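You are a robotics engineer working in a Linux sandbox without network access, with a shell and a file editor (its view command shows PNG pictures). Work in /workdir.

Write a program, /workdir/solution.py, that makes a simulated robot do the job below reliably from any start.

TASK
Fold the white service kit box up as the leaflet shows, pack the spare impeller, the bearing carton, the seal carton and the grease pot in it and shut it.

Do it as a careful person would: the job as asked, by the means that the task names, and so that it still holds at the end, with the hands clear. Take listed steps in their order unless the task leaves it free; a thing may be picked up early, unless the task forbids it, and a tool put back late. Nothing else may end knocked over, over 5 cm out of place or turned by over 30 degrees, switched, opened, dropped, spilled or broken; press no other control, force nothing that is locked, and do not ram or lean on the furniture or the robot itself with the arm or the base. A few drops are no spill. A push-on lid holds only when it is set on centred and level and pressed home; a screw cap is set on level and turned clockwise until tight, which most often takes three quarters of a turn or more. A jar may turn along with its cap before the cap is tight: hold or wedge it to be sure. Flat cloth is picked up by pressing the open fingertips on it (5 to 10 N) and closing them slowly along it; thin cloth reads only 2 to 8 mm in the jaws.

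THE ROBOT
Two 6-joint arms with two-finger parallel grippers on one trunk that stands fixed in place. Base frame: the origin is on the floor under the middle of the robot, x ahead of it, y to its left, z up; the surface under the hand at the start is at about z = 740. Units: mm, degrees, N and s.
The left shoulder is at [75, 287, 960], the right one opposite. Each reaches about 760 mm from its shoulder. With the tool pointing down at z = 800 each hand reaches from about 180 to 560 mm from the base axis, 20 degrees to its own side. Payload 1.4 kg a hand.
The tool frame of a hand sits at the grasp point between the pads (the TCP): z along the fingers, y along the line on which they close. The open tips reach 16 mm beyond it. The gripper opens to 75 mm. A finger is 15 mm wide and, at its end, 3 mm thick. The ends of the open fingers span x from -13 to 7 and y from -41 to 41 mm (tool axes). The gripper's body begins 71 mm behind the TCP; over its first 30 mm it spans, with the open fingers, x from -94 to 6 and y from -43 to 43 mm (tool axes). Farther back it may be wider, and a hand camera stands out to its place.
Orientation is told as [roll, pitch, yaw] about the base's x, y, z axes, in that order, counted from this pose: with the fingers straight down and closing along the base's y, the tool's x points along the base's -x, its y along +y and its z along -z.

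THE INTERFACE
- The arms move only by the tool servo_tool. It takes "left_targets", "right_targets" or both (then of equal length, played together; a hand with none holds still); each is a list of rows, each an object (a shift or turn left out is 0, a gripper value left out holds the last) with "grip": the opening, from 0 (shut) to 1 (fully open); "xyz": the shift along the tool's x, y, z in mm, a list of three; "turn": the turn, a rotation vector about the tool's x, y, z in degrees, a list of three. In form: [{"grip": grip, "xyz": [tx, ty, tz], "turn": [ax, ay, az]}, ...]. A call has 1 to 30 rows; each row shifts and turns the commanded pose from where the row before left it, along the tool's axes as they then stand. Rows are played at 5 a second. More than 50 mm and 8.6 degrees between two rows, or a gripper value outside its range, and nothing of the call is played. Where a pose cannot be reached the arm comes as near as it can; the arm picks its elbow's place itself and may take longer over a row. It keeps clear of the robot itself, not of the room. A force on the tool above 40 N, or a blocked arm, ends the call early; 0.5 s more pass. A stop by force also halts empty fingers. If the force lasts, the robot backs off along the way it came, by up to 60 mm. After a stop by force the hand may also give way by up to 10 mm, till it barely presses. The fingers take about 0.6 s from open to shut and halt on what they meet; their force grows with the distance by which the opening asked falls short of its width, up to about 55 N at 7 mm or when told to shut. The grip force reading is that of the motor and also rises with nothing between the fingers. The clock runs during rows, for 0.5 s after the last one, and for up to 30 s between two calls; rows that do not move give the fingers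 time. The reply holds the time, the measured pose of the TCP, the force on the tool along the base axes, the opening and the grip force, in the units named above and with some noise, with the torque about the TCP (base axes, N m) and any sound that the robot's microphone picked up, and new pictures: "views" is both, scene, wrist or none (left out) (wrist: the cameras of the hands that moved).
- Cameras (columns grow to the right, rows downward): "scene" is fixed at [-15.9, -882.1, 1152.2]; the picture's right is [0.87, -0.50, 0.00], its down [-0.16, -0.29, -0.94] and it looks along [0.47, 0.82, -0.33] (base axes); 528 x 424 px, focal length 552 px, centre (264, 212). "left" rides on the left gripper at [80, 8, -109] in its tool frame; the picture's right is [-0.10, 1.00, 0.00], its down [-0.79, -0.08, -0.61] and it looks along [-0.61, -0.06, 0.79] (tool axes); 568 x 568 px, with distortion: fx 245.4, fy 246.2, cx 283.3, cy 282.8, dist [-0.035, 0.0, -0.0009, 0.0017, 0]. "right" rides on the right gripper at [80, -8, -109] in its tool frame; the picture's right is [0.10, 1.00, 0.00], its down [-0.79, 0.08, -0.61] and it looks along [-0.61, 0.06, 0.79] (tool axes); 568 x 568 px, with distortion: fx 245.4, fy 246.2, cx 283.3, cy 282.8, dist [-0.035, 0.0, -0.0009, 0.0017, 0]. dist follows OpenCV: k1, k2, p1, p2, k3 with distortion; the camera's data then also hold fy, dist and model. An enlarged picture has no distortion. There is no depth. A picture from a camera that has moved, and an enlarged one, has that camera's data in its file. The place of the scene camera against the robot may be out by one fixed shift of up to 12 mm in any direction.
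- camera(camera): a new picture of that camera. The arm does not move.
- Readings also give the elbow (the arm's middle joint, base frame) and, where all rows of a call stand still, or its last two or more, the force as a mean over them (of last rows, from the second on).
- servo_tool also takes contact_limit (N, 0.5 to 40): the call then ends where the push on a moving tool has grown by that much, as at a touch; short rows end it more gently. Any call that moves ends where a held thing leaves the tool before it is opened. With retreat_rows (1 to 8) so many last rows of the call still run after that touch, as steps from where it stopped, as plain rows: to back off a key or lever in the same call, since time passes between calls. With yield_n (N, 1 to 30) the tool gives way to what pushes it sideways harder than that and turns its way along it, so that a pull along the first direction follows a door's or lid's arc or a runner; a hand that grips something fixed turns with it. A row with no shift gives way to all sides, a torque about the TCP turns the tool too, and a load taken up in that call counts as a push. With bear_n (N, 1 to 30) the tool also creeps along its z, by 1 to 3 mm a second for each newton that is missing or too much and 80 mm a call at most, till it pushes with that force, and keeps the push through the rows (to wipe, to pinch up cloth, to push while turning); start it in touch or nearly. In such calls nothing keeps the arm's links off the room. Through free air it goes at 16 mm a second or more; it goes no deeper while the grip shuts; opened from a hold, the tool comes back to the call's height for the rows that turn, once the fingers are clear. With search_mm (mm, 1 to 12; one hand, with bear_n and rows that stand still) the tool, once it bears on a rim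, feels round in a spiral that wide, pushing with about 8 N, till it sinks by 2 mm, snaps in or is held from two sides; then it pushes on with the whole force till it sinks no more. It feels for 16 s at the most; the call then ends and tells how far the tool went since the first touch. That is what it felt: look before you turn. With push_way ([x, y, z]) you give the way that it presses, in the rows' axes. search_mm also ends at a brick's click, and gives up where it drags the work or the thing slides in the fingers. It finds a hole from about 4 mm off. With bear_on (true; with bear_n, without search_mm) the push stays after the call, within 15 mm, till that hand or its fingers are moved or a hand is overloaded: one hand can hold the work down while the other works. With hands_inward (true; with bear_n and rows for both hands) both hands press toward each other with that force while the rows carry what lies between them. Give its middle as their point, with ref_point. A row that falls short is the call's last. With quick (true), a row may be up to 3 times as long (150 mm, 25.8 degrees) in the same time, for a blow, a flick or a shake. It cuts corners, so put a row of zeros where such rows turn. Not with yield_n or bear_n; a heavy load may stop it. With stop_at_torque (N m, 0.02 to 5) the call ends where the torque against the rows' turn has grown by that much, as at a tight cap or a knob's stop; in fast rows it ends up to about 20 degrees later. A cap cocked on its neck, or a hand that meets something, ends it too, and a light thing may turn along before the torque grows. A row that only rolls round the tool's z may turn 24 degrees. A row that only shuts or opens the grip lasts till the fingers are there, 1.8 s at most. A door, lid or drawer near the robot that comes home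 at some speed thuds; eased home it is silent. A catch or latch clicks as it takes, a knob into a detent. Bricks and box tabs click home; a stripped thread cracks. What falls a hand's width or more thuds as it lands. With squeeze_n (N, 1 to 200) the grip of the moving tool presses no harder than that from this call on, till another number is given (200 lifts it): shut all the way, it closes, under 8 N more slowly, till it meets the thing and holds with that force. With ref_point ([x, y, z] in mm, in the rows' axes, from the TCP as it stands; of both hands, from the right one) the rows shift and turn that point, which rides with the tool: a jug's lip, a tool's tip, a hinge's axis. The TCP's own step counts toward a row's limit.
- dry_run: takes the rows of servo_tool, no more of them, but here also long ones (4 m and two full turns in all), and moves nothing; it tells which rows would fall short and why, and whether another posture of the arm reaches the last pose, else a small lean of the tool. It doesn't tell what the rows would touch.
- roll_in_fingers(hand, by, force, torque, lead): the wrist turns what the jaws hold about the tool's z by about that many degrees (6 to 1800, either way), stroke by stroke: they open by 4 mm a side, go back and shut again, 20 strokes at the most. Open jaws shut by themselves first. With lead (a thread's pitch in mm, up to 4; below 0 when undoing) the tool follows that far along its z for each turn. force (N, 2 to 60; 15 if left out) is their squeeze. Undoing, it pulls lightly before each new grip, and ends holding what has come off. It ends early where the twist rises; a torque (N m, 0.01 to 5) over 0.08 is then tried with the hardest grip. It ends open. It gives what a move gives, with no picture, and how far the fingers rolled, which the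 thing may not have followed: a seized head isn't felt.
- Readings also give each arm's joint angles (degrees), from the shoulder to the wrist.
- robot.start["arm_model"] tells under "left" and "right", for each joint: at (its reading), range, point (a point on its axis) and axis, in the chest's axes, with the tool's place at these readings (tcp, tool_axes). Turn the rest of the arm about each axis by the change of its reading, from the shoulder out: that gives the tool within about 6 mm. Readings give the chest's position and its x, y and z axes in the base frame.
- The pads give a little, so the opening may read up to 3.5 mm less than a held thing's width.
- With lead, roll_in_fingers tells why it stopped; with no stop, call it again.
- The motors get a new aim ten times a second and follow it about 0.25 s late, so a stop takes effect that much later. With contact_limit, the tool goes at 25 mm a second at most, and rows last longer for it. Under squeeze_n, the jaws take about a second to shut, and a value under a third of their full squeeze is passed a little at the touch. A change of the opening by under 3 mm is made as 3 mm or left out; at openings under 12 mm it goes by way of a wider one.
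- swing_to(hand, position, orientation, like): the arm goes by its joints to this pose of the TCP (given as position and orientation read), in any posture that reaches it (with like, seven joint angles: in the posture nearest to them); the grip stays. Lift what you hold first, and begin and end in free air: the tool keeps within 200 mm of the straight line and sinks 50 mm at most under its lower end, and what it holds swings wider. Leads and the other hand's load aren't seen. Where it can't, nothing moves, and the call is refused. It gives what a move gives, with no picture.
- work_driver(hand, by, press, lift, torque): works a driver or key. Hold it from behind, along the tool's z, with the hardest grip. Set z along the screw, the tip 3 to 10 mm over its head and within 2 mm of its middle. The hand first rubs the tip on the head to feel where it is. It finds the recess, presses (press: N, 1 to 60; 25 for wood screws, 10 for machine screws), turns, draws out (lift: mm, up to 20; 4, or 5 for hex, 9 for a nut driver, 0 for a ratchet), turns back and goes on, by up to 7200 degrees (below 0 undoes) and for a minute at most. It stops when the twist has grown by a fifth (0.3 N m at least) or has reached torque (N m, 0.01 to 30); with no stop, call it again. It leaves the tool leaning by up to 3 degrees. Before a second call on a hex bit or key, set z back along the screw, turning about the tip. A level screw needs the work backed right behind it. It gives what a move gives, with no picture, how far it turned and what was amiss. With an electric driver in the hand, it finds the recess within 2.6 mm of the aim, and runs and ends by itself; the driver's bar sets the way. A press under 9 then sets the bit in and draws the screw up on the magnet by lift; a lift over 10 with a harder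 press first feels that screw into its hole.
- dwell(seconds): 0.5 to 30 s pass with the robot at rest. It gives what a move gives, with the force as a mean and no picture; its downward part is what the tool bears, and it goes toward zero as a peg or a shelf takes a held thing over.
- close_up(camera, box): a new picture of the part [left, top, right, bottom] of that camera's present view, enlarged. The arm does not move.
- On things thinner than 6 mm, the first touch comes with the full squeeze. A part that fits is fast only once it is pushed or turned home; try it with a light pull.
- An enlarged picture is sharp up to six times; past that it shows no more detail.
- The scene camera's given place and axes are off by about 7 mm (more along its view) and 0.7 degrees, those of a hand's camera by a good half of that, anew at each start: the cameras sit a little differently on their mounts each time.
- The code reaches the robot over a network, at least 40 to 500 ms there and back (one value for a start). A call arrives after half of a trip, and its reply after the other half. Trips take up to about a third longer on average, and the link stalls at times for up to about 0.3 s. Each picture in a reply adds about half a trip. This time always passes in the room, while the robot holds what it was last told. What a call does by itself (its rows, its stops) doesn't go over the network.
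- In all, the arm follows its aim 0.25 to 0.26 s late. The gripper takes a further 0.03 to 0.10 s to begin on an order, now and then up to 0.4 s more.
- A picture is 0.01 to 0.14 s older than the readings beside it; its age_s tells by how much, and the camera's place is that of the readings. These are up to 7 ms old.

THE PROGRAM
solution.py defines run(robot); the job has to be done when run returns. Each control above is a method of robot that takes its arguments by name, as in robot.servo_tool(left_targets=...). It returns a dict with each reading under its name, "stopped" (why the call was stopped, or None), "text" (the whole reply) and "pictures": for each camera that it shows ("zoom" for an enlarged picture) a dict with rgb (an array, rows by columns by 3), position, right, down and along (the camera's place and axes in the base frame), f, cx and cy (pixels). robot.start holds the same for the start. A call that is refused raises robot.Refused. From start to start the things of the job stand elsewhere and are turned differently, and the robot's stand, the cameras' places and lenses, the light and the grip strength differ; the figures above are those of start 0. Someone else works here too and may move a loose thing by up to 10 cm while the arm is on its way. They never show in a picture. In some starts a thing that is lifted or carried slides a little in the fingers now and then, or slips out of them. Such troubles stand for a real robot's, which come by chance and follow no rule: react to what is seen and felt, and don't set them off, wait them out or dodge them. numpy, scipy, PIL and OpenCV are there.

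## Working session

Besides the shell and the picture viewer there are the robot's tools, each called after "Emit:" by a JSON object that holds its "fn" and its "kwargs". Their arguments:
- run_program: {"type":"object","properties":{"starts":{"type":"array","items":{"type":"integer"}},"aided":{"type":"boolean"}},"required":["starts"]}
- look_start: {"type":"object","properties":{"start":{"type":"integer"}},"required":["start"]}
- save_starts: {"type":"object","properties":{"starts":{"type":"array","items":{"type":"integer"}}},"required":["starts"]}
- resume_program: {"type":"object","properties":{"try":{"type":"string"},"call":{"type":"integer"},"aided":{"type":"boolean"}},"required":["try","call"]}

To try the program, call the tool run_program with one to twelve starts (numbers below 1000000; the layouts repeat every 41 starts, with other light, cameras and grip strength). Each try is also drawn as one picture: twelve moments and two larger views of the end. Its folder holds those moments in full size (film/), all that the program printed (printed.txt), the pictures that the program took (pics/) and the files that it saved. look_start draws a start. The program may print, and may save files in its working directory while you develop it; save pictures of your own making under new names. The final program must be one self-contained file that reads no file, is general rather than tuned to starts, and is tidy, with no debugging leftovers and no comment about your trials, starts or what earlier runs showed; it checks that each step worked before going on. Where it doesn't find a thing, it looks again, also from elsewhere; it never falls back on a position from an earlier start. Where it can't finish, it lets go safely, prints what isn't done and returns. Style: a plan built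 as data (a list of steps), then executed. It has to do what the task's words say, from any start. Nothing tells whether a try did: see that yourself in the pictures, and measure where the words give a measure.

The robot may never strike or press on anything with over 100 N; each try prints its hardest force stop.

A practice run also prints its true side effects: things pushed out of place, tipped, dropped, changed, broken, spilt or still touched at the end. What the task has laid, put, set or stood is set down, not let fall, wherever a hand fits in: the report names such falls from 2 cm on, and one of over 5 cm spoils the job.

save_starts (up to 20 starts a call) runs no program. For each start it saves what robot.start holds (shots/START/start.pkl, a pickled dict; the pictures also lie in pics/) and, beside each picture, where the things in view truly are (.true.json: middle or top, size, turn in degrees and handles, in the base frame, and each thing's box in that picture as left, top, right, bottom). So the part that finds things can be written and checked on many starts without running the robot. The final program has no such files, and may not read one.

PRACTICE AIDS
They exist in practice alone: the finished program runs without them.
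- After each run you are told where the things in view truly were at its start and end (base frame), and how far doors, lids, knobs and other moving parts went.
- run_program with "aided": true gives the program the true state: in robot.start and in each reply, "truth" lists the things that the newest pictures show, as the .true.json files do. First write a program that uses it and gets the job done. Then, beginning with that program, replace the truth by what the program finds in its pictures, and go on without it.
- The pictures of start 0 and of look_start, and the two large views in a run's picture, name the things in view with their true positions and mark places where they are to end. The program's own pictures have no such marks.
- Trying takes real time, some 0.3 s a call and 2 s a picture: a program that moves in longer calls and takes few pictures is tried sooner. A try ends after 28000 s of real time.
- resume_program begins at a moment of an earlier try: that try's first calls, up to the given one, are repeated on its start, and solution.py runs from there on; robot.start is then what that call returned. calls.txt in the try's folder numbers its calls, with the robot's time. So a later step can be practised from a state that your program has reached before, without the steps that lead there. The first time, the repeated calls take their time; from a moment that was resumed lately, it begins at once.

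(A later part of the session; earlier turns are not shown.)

Emit:
{"fn": "run_program", "kwargs": {"starts": [0,2,10,19,32], "aided": true}}

```text
start 0: the program ran to its end; ended at 184 s after 82 calls; force stops 0; side effects: none; picture: runs/077_start0/film.png
truly, at the start (base frame, mm): white service kit box middle [428.0, 18.0, 741.0], turned -175.0 degrees; spare impeller middle [639.0, 179.0, 749.0], turned 109.0 degrees; white service kit box inside top [428.0, 16.0, 743.0], turned -175.0 degrees; bearing carton middle [424.0, 270.0, 748.0], turned -92.0 degrees; seal carton middle [508.0, -498.0, 749.0], turned -111.0 degrees; grease pot middle [302.0, -366.0, 749.0], turned -155.0 degrees; white service kit box right lid wing middle [334.0, -213.0, 741.0], turned to 0.0 degrees (shut 90.0, open 0.0); white service kit box lid middle [446.0, -201.0, 741.0], turned to 0.0 degrees (shut 90.0, open 0.0); white service kit box lid flap middle [454.0, -303.0, 741.0], turned to 0.0 degrees (shut 90.0, open 0.0); white service kit box right back ear middle [315.0, -104.0, 741.0], turned to 0.0 degrees (shut 90.0, open 0.0); white service kit box right front ear middle [297.0, 120.0, 741.0], turned to -0.0 degrees (shut 90.0, open 0.0); white service kit box back wall middle [437.0, -94.0, 741.0], turned to -0.0 degrees (shut 90.0, open 0.0); white service kit box right side middle [306.0, 8.0, 741.0], turned to 0.0 degrees (shut 90.0, open 0.0); white service kit box left lid wing middle [557.0, -195.0, 741.0], turned to 0.0 degrees (shut 90.0, open 0.0); white service kit box front wall middle [419.0, 130.0, 741.0], turned to -0.0 degrees (shut 90.0, open 0.0); white service kit box wall top middle [416.0, 158.0, 741.0], turned to -0.0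 degrees (shut 90.0, open 0.0)
truly, at the end (base frame, mm): white service kit box middle [369.0, 40.0, 742.0], turned -178.0 degrees; spare impeller middle [358.0, 466.0, 749.0], turned -132.0 degrees; white service kit box inside top [369.0, 39.0, 743.0], turned -178.0 degrees; bearing carton middle [431.0, 394.0, 748.0], turned -59.0 degrees; seal carton middle [508.0, -498.0, 749.0], turned -111.0 degrees; grease pot middle [366.0, -451.0, 749.0], turned -154.0 degrees; white service kit box lid flap middle [381.0, -281.0, 742.0], turned to 0.1 degrees (shut 90.0, open 0.0); white service kit box inner wall middle [363.0, 210.0, 742.0], turned to -0.0 degrees (shut 90.0, open 0.0); white service kit box right lid wing middle [266.0, -186.0, 742.0], turned to 0.1 degrees (shut 90.0, open 0.0); white service kit box wall top middle [364.0, 182.0, 742.0], turned to 0.4 degrees (shut 90.0, open 0.0); white service kit box right front ear middle [243.0, 148.0, 742.0], turned to 0.0 degrees (shut 90.0, open 0.0); white service kit box lid middle [377.0, -179.0, 741.0], turned to 0.1 degrees (shut 90.0, open 0.0); white service kit box front wall middle [365.0, 153.0, 741.0], turned to 0.0 degrees (shut 90.0, open 0.0); white service kit box right back ear middle [252.0, -76.0, 742.0], turned to 0.0 degrees (shut 90.0, open 0.0); white service kit box left lid wing middle [489.0, -178.0, 742.0], turned to 0.1 degrees (shut 90.0, open 0.0); white service kit box left front ear middle [487.0, 157.0, 742.0], turned to 0.3 degrees (shut 90.0, open 0.0)
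truly, parts that move: white service kit box right lid wing turns from 90 (shut) to 0 (open) degrees: 0 at the start, 0 to 0.1 on the way, 0.1 at the end; white service kit box lid turns from 90 (shut) to 0 (open) degrees: 0 at the start, 0 to 0.1 on the way, 0.1 at the end; white service kit box lid flap turns from 90 (shut) to 0 (open) degrees: 0 at the start, 0 to 0.1 on the way, 0.1 at the end; white service kit box right back ear turns from 90 (shut) to 0 (open) degrees: 0 at the start, 0 to 0 on the way, 0 at the end; white service kit box right front ear turns from 90 (shut) to 0 (open) degrees: -0 at the start, -0 to -0 on the way, 0 at the end; white service kit box back wall turns from 90 (shut) to 0 (open) degrees: -0 at the start, -0.1 to -0 on the way, -0.1 at the end; white service kit box right side turns from 90 (shut) to 0 (open) degrees: 0 at the start, 0 to 0 on the way, 0 at the end; white service kit box left lid wing turns from 90 (shut) to 0 (open) degrees: 0 at the start, 0 to 0.1 on the way, 0.1 at the end

start 2: the program ran to its end; ended at 135 s after 53 calls; force stops 0; side effects: none; picture: runs/077_start2/film.png
truly, at the start (base frame, mm): white service kit box middle [347.0, -36.0, 741.0], turned -4.0 degrees; spare impeller middle [278.0, 384.0, 749.0], turned 178.0 degrees; white service kit box inside top [348.0, -34.0, 743.0], turned -4.0 degrees; bearing carton middle [529.0, 403.0, 748.0], turned 71.0 degrees; seal carton middle [370.0, -483.0, 749.0], turned 127.0 degrees; grease pot middle [576.0, -304.0, 749.0], turned -108.0 degrees; white service kit box back wall middle [355.0, 76.0, 741.0], turned to -0.0 degrees (shut 90.0, open 0.0); white service kit box lid middle [363.0, 183.0, 741.0], turned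 to 0.0 degrees (shut 90.0, open 0.0); white service kit box left back ear middle [234.0, 84.0, 741.0], turned to 0.0 degrees (shut 90.0, open 0.0); white service kit box left lid wing middle [251.0, 194.0, 741.0], turned to 0.0 degrees (shut 90.0, open 0.0); white service kit box right lid wing middle [475.0, 178.0, 741.0], turned to 0.0 degrees (shut 90.0, open 0.0); white service kit box left side middle [226.0, -28.0, 741.0], turned to 0.0 degrees (shut 90.0, open 0.0); white service kit box right back ear middle [477.0, 67.0, 741.0], turned to 0.0 degrees (shut 90.0, open 0.0); white service kit box lid flap middle [370.0, 285.0, 741.0], turned to 0.0 degrees (shut 90.0, open 0.0); white service kit box right side middle [469.0, -45.0, 741.0], turned to 0.0 degrees (shut 90.0, open 0.0); white service kit box front wall middle [340.0, -148.0, 741.0], turned to -0.0 degrees (shut 90.0, open 0.0)
truly, at the end (base frame, mm): white service kit box middle [380.0, -38.0, 742.0], turned -2.0 degrees; spare impeller middle [393.0, 439.0, 749.0], turned 178.0 degrees; white service kit box inside top [380.0, -37.0, 743.0], turned -2.0 degrees; bearing carton middle [529.0, 403.0, 748.0], turned 71.0 degrees; seal carton middle [370.0, -483.0, 749.0], turned 127.0 degrees; grease pot middle [576.0, -304.0, 749.0], turned -108.0 degrees; white service kit box lid flap middle [394.0, 283.0, 742.0], turned to 0.1 degrees (shut 90.0, open 0.0); white service kit box left lid wing middle [278.0, 189.0, 742.0], turned to 0.1 degrees (shut 90.0, open 0.0); white service kit box inner wall middle [372.0, -208.0, 742.0], turned to -0.0 degrees (shut 90.0, open 0.0); white service kit box wall top middle [373.0, -179.0, 742.0], turned to 0.5 degrees (shut 90.0, open 0.0); white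 service kit box lid middle [389.0, 181.0, 741.0], turned to 0.0 degrees (shut 90.0, open 0.0); white service kit box left front ear middle [253.0, -145.0, 742.0], turned to 0.0 degrees (shut 90.0, open 0.0); white service kit box front wall middle [375.0, -150.0, 742.0], turned to -0.0 degrees (shut 90.0, open 0.0); white service kit box left back ear middle [263.0, 79.0, 742.0], turned to 0.0 degrees (shut 90.0, open 0.0); white service kit box right lid wing middle [501.0, 179.0, 742.0], turned to 0.1 degrees (shut 90.0, open 0.0); white service kit box back wall middle [385.0, 74.0, 742.0], turned to -0.1 degrees (shut 90.0, open 0.0)
truly, parts that move: white service kit box back wall turns from 90 (shut) to 0 (open) degrees: -0 at the start, -0.1 to -0 on the way, -0.1 at the end; white service kit box lid turns from 90 (shut) to 0 (open) degrees: 0 at the start, 0 to 0 on the way, 0 at the end; white service kit box left back ear turns from 90 (shut) to 0 (open) degrees: 0 at the start, 0 to 0 on the way, 0 at the end; white service kit box left lid wing turns from 90 (shut) to 0 (open) degrees: 0 at the start, 0 to 0.1 on the way, 0.1 at the end; white service kit box right lid wing turns from 90 (shut) to 0 (open) degrees: 0 at the start, 0 to 0.1 on the way, 0.1 at the end; white service kit box left side turns from 90 (shut) to 0 (open) degrees: 0 at the start, 0 to 0 on the way, 0 at the end; white service kit box right back ear turns from 90 (shut) to 0 (open) degrees: 0 at the start, 0 to 0 on the way, 0 at the end; white service kit box lid flap turns from 90 (shut) to 0 (open) degrees: 0 at the start, 0 to 0.1 on the way, 0.1 at the end

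start 10: the program ran to its end; ended at 199 s after 85 calls; force stops 0; side effects: none; picture: runs/077_start10/film.png
truly, at the start (base frame, mm): white service kit box middle [537.0, 98.0, 741.0], turned -170.0 degrees; spare impeller middle [498.0, 389.0, 749.0], turned -104.0 degrees; white service kit box inside top [537.0, 96.0, 743.0], turned -170.0 degrees; bearing carton middle [607.0, 359.0, 748.0], turned 131.0 degrees; seal carton middle [410.0, -272.0, 749.0], turned 172.0 degrees; grease pot middle [481.0, -371.0, 749.0], turned -26.0 degrees; white service kit box right front ear middle [397.0, 188.0, 741.0], turned to -0.0 degrees (shut 90.0, open 0.0); white service kit box right side middle [416.0, 77.0, 741.0], turned to 0.0 degrees (shut 90.0, open 0.0); white service kit box wall top middle [513.0, 237.0, 741.0], turned to -0.0 degrees (shut 90.0, open 0.0); white service kit box front wall middle [518.0, 208.0, 741.0], turned to -0.0 degrees (shut 90.0, open 0.0); white service kit box inner wall middle [508.0, 265.0, 741.0], turned to -0.0 degrees (shut 90.0, open 0.0); white service kit box right back ear middle [436.0, -33.0, 741.0], turned to 0.0 degrees (shut 90.0, open 0.0); white service kit box right lid wing middle [464.0, -141.0, 741.0], turned to 0.0 degrees (shut 90.0, open 0.0); white service kit box left front ear middle [638.0, 229.0, 741.0], turned to -0.0 degrees (shut 90.0, open 0.0); white service kit box back wall middle [556.0, -13.0, 741.0], turned to -0.0 degrees (shut 90.0, open 0.0); white service kit box left side middle [657.0, 119.0, 741.0], turned to 0.0 degrees (shut 90.0, open 0.0)
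truly, at the end (base frame, mm): white service kit box middle [446.0, 67.0, 742.0], turned -173.0 degrees; spare impeller middle [498.0, 389.0, 749.0], turned -104.0 degrees; white service kit box inside top [446.0, 65.0, 743.0], turned -173.0 degrees; bearing carton middle [373.0, 467.0, 748.0], turned -91.0 degrees; seal carton middle [351.0, -450.0, 749.0], turned -1.0 degrees; grease pot middle [451.0, -416.0, 749.0], turned 125.0 degrees; white service kit box right front ear middle [312.0, 164.0, 742.0], turned to 0.1 degrees (shut 90.0, open 0.0); white service kit box right lid wing middle [361.0, -167.0, 742.0], turned to 0.2 degrees (shut 90.0, open 0.0); white service kit box inner wall middle [426.0, 235.0, 742.0], turned to -0.0 degrees (shut 90.0, open 0.0); white service kit box wall top middle [429.0, 207.0, 742.0], turned to 0.4 degrees (shut 90.0, open 0.0); white service kit box front wall middle [433.0, 178.0, 741.0], turned to 0.0 degrees (shut 90.0, open 0.0); white service kit box lid flap middle [484.0, -253.0, 742.0], turned to 0.2 degrees (shut 90.0, open 0.0); white service kit box lid middle [472.0, -151.0, 741.0], turned to 0.1 degrees (shut 90.0, open 0.0); white service kit box right back ear middle [338.0, -59.0, 742.0], turned to -0.0 degrees (shut 90.0, open 0.0); white service kit box right side middle [325.0, 52.0, 742.0], turned to 0.1 degrees (shut 90.0, open 0.0); white service kit box left front ear middle [554.0, 193.0, 742.0], turned to 0.2 degrees (shut 90.0, open 0.0)
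truly, parts that move: white service kit box right front ear turns from 90 (shut) to 0 (open) degrees: -0 at the start, -0 to 0.1 on the way, 0.1 at the end; white service kit box right side turns from 90 (shut) to 0 (open) degrees: 0 at the start, 0 to 0.1 on the way, 0.1 at the end; white service kit box wall top turns from 90 (shut) to 0 (open) degrees: -0 at the start, -0 to 0.4 on the way, 0.4 at the end; white service kit box front wall turns from 90 (shut) to 0 (open) degrees: -0 at the start, -0 to -0 on the way, 0 at the end; white service kit box inner wall turns from 90 (shut) to 0 (open) degrees: -0 at the start, -0 to -0 on the way, -0 at the end; white service kit box right back ear turns from 90 (shut) to 0 (open) degrees: 0 at the start, 0 to 0 on the way, -0 at the end; white service kit box right lid wing turns from 90 (shut) to 0 (open) degrees: 0 at the start, 0 to 0.2 on the way, 0.2 at the end; white service kit box left front ear turns from 90 (shut) to 0 (open) degrees: -0 at the start, -0 to 0.2 on the way, 0.2 at the end

start 19: the program ran to its end; ended at 154 s after 71 calls; force stops 0; side effects: none; picture: runs/077_start19/film.png
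truly, at the start (base frame, mm): white service kit box middle [507.0, 74.0, 741.0], turned -171.0 degrees; spare impeller middle [546.0, 373.0, 749.0], turned -80.0 degrees; white service kit box inside top [507.0, 73.0, 743.0], turned -171.0 degrees; bearing carton middle [683.0, 306.0, 748.0], turned 131.0 degrees; seal carton middle [603.0, -396.0, 749.0], turned 13.0 degrees; grease pot middle [607.0, -314.0, 749.0], turned 91.0 degrees; white service kit box inner wall middle [481.0, 242.0, 741.0], turned to -0.0 degrees (shut 90.0, open 0.0); white service kit box lid flap middle [557.0, -244.0, 741.0], turned to 0.0 degrees (shut 90.0, open 0.0); white service kit box right lid wing middle [432.0, -163.0, 741.0], turned to 0.0 degrees (shut 90.0, open 0.0); white service kit box wall top middle [485.0, 214.0, 741.0], turned to -0.0 degrees (shut 90.0, open 0.0); white service kit box right front ear middle [369.0, 166.0, 741.0], turned to -0.0 degrees (shut 90.0, open 0.0); white service kit box front wall middle [490.0, 185.0, 741.0], turned to -0.0 degrees (shut 90.0, open 0.0)
truly, at the end (base frame, mm): white service kit box middle [378.0, 40.0, 742.0], turned -178.0 degrees; spare impeller middle [496.0, 381.0, 749.0], turned -77.0 degrees; white service kit box inside top [378.0, 39.0, 743.0], turned -178.0 degrees; bearing carton middle [403.0, 440.0, 748.0], turned 61.0 degrees; seal carton middle [603.0, -396.0, 749.0], turned 13.0 degrees; grease pot middle [393.0, -469.0, 749.0], turned 60.0 degrees; white service kit box lid flap middle [389.0, -281.0, 742.0], turned to 0.2 degrees (shut 90.0, open 0.0); white service kit box right lid wing middle [274.0, -186.0, 742.0], turned to 0.2 degrees (shut 90.0, open 0.0); white service kit box inner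 wall middle [372.0, 210.0, 742.0], turned to -0.0 degrees (shut 90.0, open 0.0); white service kit box wall top middle [373.0, 181.0, 742.0], turned to 0.7 degrees (shut 90.0, open 0.0); white service kit box lid middle [385.0, -179.0, 741.0], turned to 0.1 degrees (shut 90.0, open 0.0); white service kit box right front ear middle [252.0, 148.0, 742.0], turned to 0.1 degrees (shut 90.0, open 0.0); white service kit box front wall middle [374.0, 153.0, 741.0], turned to 0.0 degrees (shut 90.0, open 0.0); white service kit box right back ear middle [260.0, -76.0, 742.0], turned to 0.0 degrees (shut 90.0, open 0.0); white service kit box left lid wing middle [497.0, -178.0, 742.0], turned to 0.2 degrees (shut 90.0, open 0.0); white service kit box back wall middle [382.0, -72.0, 742.0], turned to -0.1 degrees (shut 90.0, open 0.0)
truly, parts that move: white service kit box inner wall turns from 90 (shut) to 0 (open) degrees: -0 at the start, -0 to -0 on the way, -0 at the end; white service kit box lid flap turns from 90 (shut) to 0 (open) degrees: 0 at the start, 0 to 0.2 on the way, 0.2 at the end; white service kit box right lid wing turns from 90 (shut) to 0 (open) degrees: 0 at the start, 0 to 0.2 on the way, 0.2 at the end; white service kit box wall top turns from 90 (shut) to 0 (open) degrees: -0 at the start, -0 to 0.7 on the way, 0.7 at the end; white service kit box right front ear turns from 90 (shut) to 0 (open) degrees: -0 at the start, -0 to 0.1 on the way, 0.1 at the end; white service kit box front wall turns from 90 (shut) to 0 (open) degrees: -0 at the start, -0 to -0 on the way, 0 at the end; white service kit box left front ear turns from 90 (shut) to 0 (open) degrees: -0 at the start, -0 to 0.1 on the way, 0.1 at the end; white service kit box right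 side turns from 90 (shut) to 0 (open) degrees: 0 at the start, 0 to 0.1 on the way, 0.1 at the end

start 32: the program ran to its end; ended at 149 s after 58 calls; force stops 0; side effects: none; picture: runs/077_start32/film.png
truly, at the start (base frame, mm): white service kit box middle [359.0, -86.0, 741.0], turned 10.0 degrees; spare impeller middle [505.0, 233.0, 749.0], turned 146.0 degrees; white service kit box inside top [359.0, -84.0, 743.0], turned 10.0 degrees; bearing carton middle [475.0, 395.0, 748.0], turned 79.0 degrees; seal carton middle [357.0, -470.0, 749.0], turned 140.0 degrees; grease pot middle [283.0, -484.0, 749.0], turned -81.0 degrees; white service kit box lid middle [321.0, 130.0, 741.0], turned to 0.0 degrees (shut 90.0, open 0.0); white service kit box back wall middle [340.0, 25.0, 741.0], turned to -0.0 degrees (shut 90.0, open 0.0); white service kit box right lid wing middle [430.0, 153.0, 741.0], turned to 0.0 degrees (shut 90.0, open 0.0); white service kit box left lid wing middle [210.0, 114.0, 741.0], turned to 0.0 degrees (shut 90.0, open 0.0); white service kit box lid flap middle [303.0, 231.0, 741.0], turned to 0.0 degrees (shut 90.0, open 0.0); white service kit box right back ear middle [460.0, 46.0, 741.0], turned to 0.0 degrees (shut 90.0, open 0.0); white service kit box left back ear middle [220.0, 3.0, 741.0], turned to 0.0 degrees (shut 90.0, open 0.0); white service kit box left front ear middle [259.0, -218.0, 741.0], turned to -0.0 degrees (shut 90.0, open 0.0); white service kit box left side middle [239.0, -107.0, 741.0], turned to 0.0 degrees (shut 90.0, open 0.0); white service kit box front wall middle [379.0, -196.0, 741.0], turned to -0.0 degrees (shut 90.0, open 0.0)
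truly, at the end (base frame, mm): white service kit box middle [359.0, -86.0, 741.0], turned 10.0 degrees; spare impeller middle [505.0, 233.0, 749.0], turned 146.0 degrees; white service kit box inside top [359.0, -84.0, 743.0], turned 10.0 degrees; bearing carton middle [475.0, 395.0, 748.0], turned 79.0 degrees; seal carton middle [357.0, -470.0, 749.0], turned 140.0 degrees; grease pot middle [283.0, -484.0, 749.0], turned -81.0 degrees; white service kit box lid flap middle [303.0, 231.0, 741.0], turned to -0.0 degrees (shut 90.0, open 0.0); white service kit box left front ear middle [259.0, -218.0, 742.0], turned to -0.0 degrees (shut 90.0, open 0.0); white service kit box inner wall middle [389.0, -253.0, 742.0], turned to -0.0 degrees (shut 90.0, open 0.0); white service kit box wall top middle [384.0, -225.0, 742.0], turned to -0.0 degrees (shut 90.0, open 0.0); white service kit box front wall middle [379.0, -197.0, 742.0], turned to 0.0 degrees (shut 90.0, open 0.0); white service kit box lid middle [321.0, 130.0, 742.0], turned to -0.0 degrees (shut 90.0, open 0.0); white service kit box right lid wing middle [430.0, 153.0, 742.0], turned to -0.0 degrees (shut 90.0, open 0.0); white service kit box left side middle [239.0, -107.0, 742.0], turned to 0.1 degrees (shut 90.0, open 0.0); white service kit box left lid wing middle [210.0, 114.0, 742.0], turned to 0.0 degrees (shut 90.0, open 0.0); white service kit box right front ear middle [498.0, -176.0, 746.0], turned to -0.0 degrees (shut 90.0, open 0.0)
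truly, parts that move: white service kit box lid turns from 90 (shut) to 0 (open) degrees: 0 at the start, 0 to 0 on the way, -0 at the end; white service kit box back wall turns from 90 (shut) to 0 (open) degrees: -0 at the start, -0 to 0.1 on the way, 0 at the end; white service kit box right lid wing turns from 90 (shut) to 0 (open) degrees: 0 at the start, 0 to 0 on the way, -0 at the end; white service kit box left lid wing turns from 90 (shut) to 0 (open) degrees: 0 at the start, 0 to 0 on the way, 0 at the end; white service kit box lid flap turns from 90 (shut) to 0 (open) degrees: 0 at the start, 0 to 0 on the way, -0 at the end; white service kit box right back ear turns from 90 (shut) to 0 (open) degrees: 0 at the start, 0 to 0 on the way, 0 at the end; white service kit box left back ear turns from 90 (shut) to 0 (open) degrees: 0 at the start, 0 to 0.1 on the way, 0.1 at the end; white service kit box left front ear turns from 90 (shut) to 0 (open) degrees: -0 at the start, -0 to -0 on the way, -0 at the end
```

```bash
cd /workdir; tail -7 runs/077_start0/log.txt | cut -c1-150; tail -3 runs/077_start32/log.txt | cut -c1-150; for d in runs/077*; do ls -l --time-style=+%T $d/ck/3* $d/log.txt | awk '{printf "%s ",$6}'; echo; done
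```

```text
    corners = np.r_[belief.box.corners(), before.folded({"place": belief.box.place}).corners()]
                                          ~~~~~~~~~~~~~^^^^^^^^^^^^^^^^^^^^^^^^^^^^^
  File "/workdir/dev/core.py", line 363, in folded
    if key not in self.variants:
       ^^^^^^^^^^^^^^^^^^^^^^^^
TypeError: unhashable type: 'numpy.ndarray'

       ^^^^^^^^^^^^^^^^^^^^^^^^
TypeError: unhashable type: 'numpy.ndarray'

12:44:22 12:47:34 
12:44:24 12:48:04 
12:44:13 12:46:45 
12:44:15 12:45:44 
12:45:07 12:46:40 
```

```bash
cd /workdir; wc src/*.py dev/*.py
```

```text
   402   2449  17310 src/p1_geometry.py
   442   3063  23438 src/p2_sight.py
   429   2528  22206 src/p3_motion.py
   487   3475  26921 src/p4_folding.py
   248   1396  11325 src/p5_packing.py
   174   1017   8306 src/p6_plan.py
    71    198   4431 dev/ba.py
    16     53    838 dev/blk.py
     4     13    188 dev/build.py
    41    129   2455 dev/c1.py
    29     95   1546 dev/c2.py
    28     84   1343 dev/c3.py
    27     82   1480 dev/cal.py
    17     57    937 dev/cal2.py
    28    114   1748 dev/cal3.py
    31    146   2136 dev/cal4.py
    34    129   2462 dev/cal5.py
    21     77   1732 dev/cal6.py
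    12     35    901 dev/col.py
    23     89   1130 dev/col2.py
    27    116   2047 dev/col3.py
    34    102   2217 dev/col4.py
    12     52    755 dev/col5.py
    19     67   1645 dev/col6.py
  2182  13928 109506 dev/core.py
   131    530   7970 dev/dv.py
   188    774  11930 dev/dv_old.py
    36     85   2090 dev/e1.py
    19     59   1114 dev/e10.py
    16     60   1055 dev/e11.py
    26     85   1763 dev/e12.py
    19     93   1424 dev/e13.py
    19     61    947 dev/e14.py
     9     31    369 dev/e15.py
    19     47   1540 dev/e2.py
    19     43   1156 dev/e3.py
    19     48    982 dev/e4.py
    22     48   1350 dev/e5.py
    25     61   1458 dev/e6.py
    25     59   1724 dev/e7.py
    27     63   1702 dev/e8.py
    31     73   1879 dev/e9.py
    11     47    600 dev/ed.py
    61    237   3908 dev/ex.py
    20     64   1119 dev/kin.py
    30    100   1819 dev/lay.py
    80    286   4874 dev/lib.py
    11     63    930 dev/mont.py
    66    246   3452 dev/off.py
    62    229   3332 dev/off2.py
    36    261   2036 dev/old_crimp.py
   273   1868  14123 dev/old_p4.py
    26    208   1535 dev/old_raise_back.py
    44    344   2491 dev/old_sweep.py
    14     48   1008 dev/plot.py
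    22     62   1692 dev/pp.py
    18     48    860 dev/raw.py
    25     74   1139 dev/s1.py
    13     99    829 dev/s2.py
     7     20    359 dev/s3.py
    13     28    548 dev/t1.py
    14     53    631 dev/t10.py
     7     44    423 dev/t11.py
    12     40    598 dev/t12.py
     6     50    377 dev/t13.py
    17     84    883 dev/t14.py
     7     59    721 dev/t15.py
     5     36    314 dev/t16.py
    10     47    623 dev/t17.py
     8     50    445 dev/t18.py
    15     30    626 dev/t2.py
    20     57   1088 dev/t3.py
    21     89   1017 dev/t4.py
    13     37    634 dev/t5.py
    11     45    976 dev/t6.py
    15     67    761 dev/t7.py
    18     78   1335 dev/t8.py
    20     52    848 dev/t9.py
    12     58    535 dev/u1.py
     9     33    674 dev/u2.py
    19     82   1224 dev/u3.py
    26    108   1932 dev/u4.py
    19     79   1127 dev/u5.py
    21     82   1407 dev/u6.py
    10     51    536 dev/u7.py
    11     31    855 dev/u8.py
    20     96   1325 dev/u9.py
    16     84   1161 dev/vi.py
  6702  37668 359186 total
```

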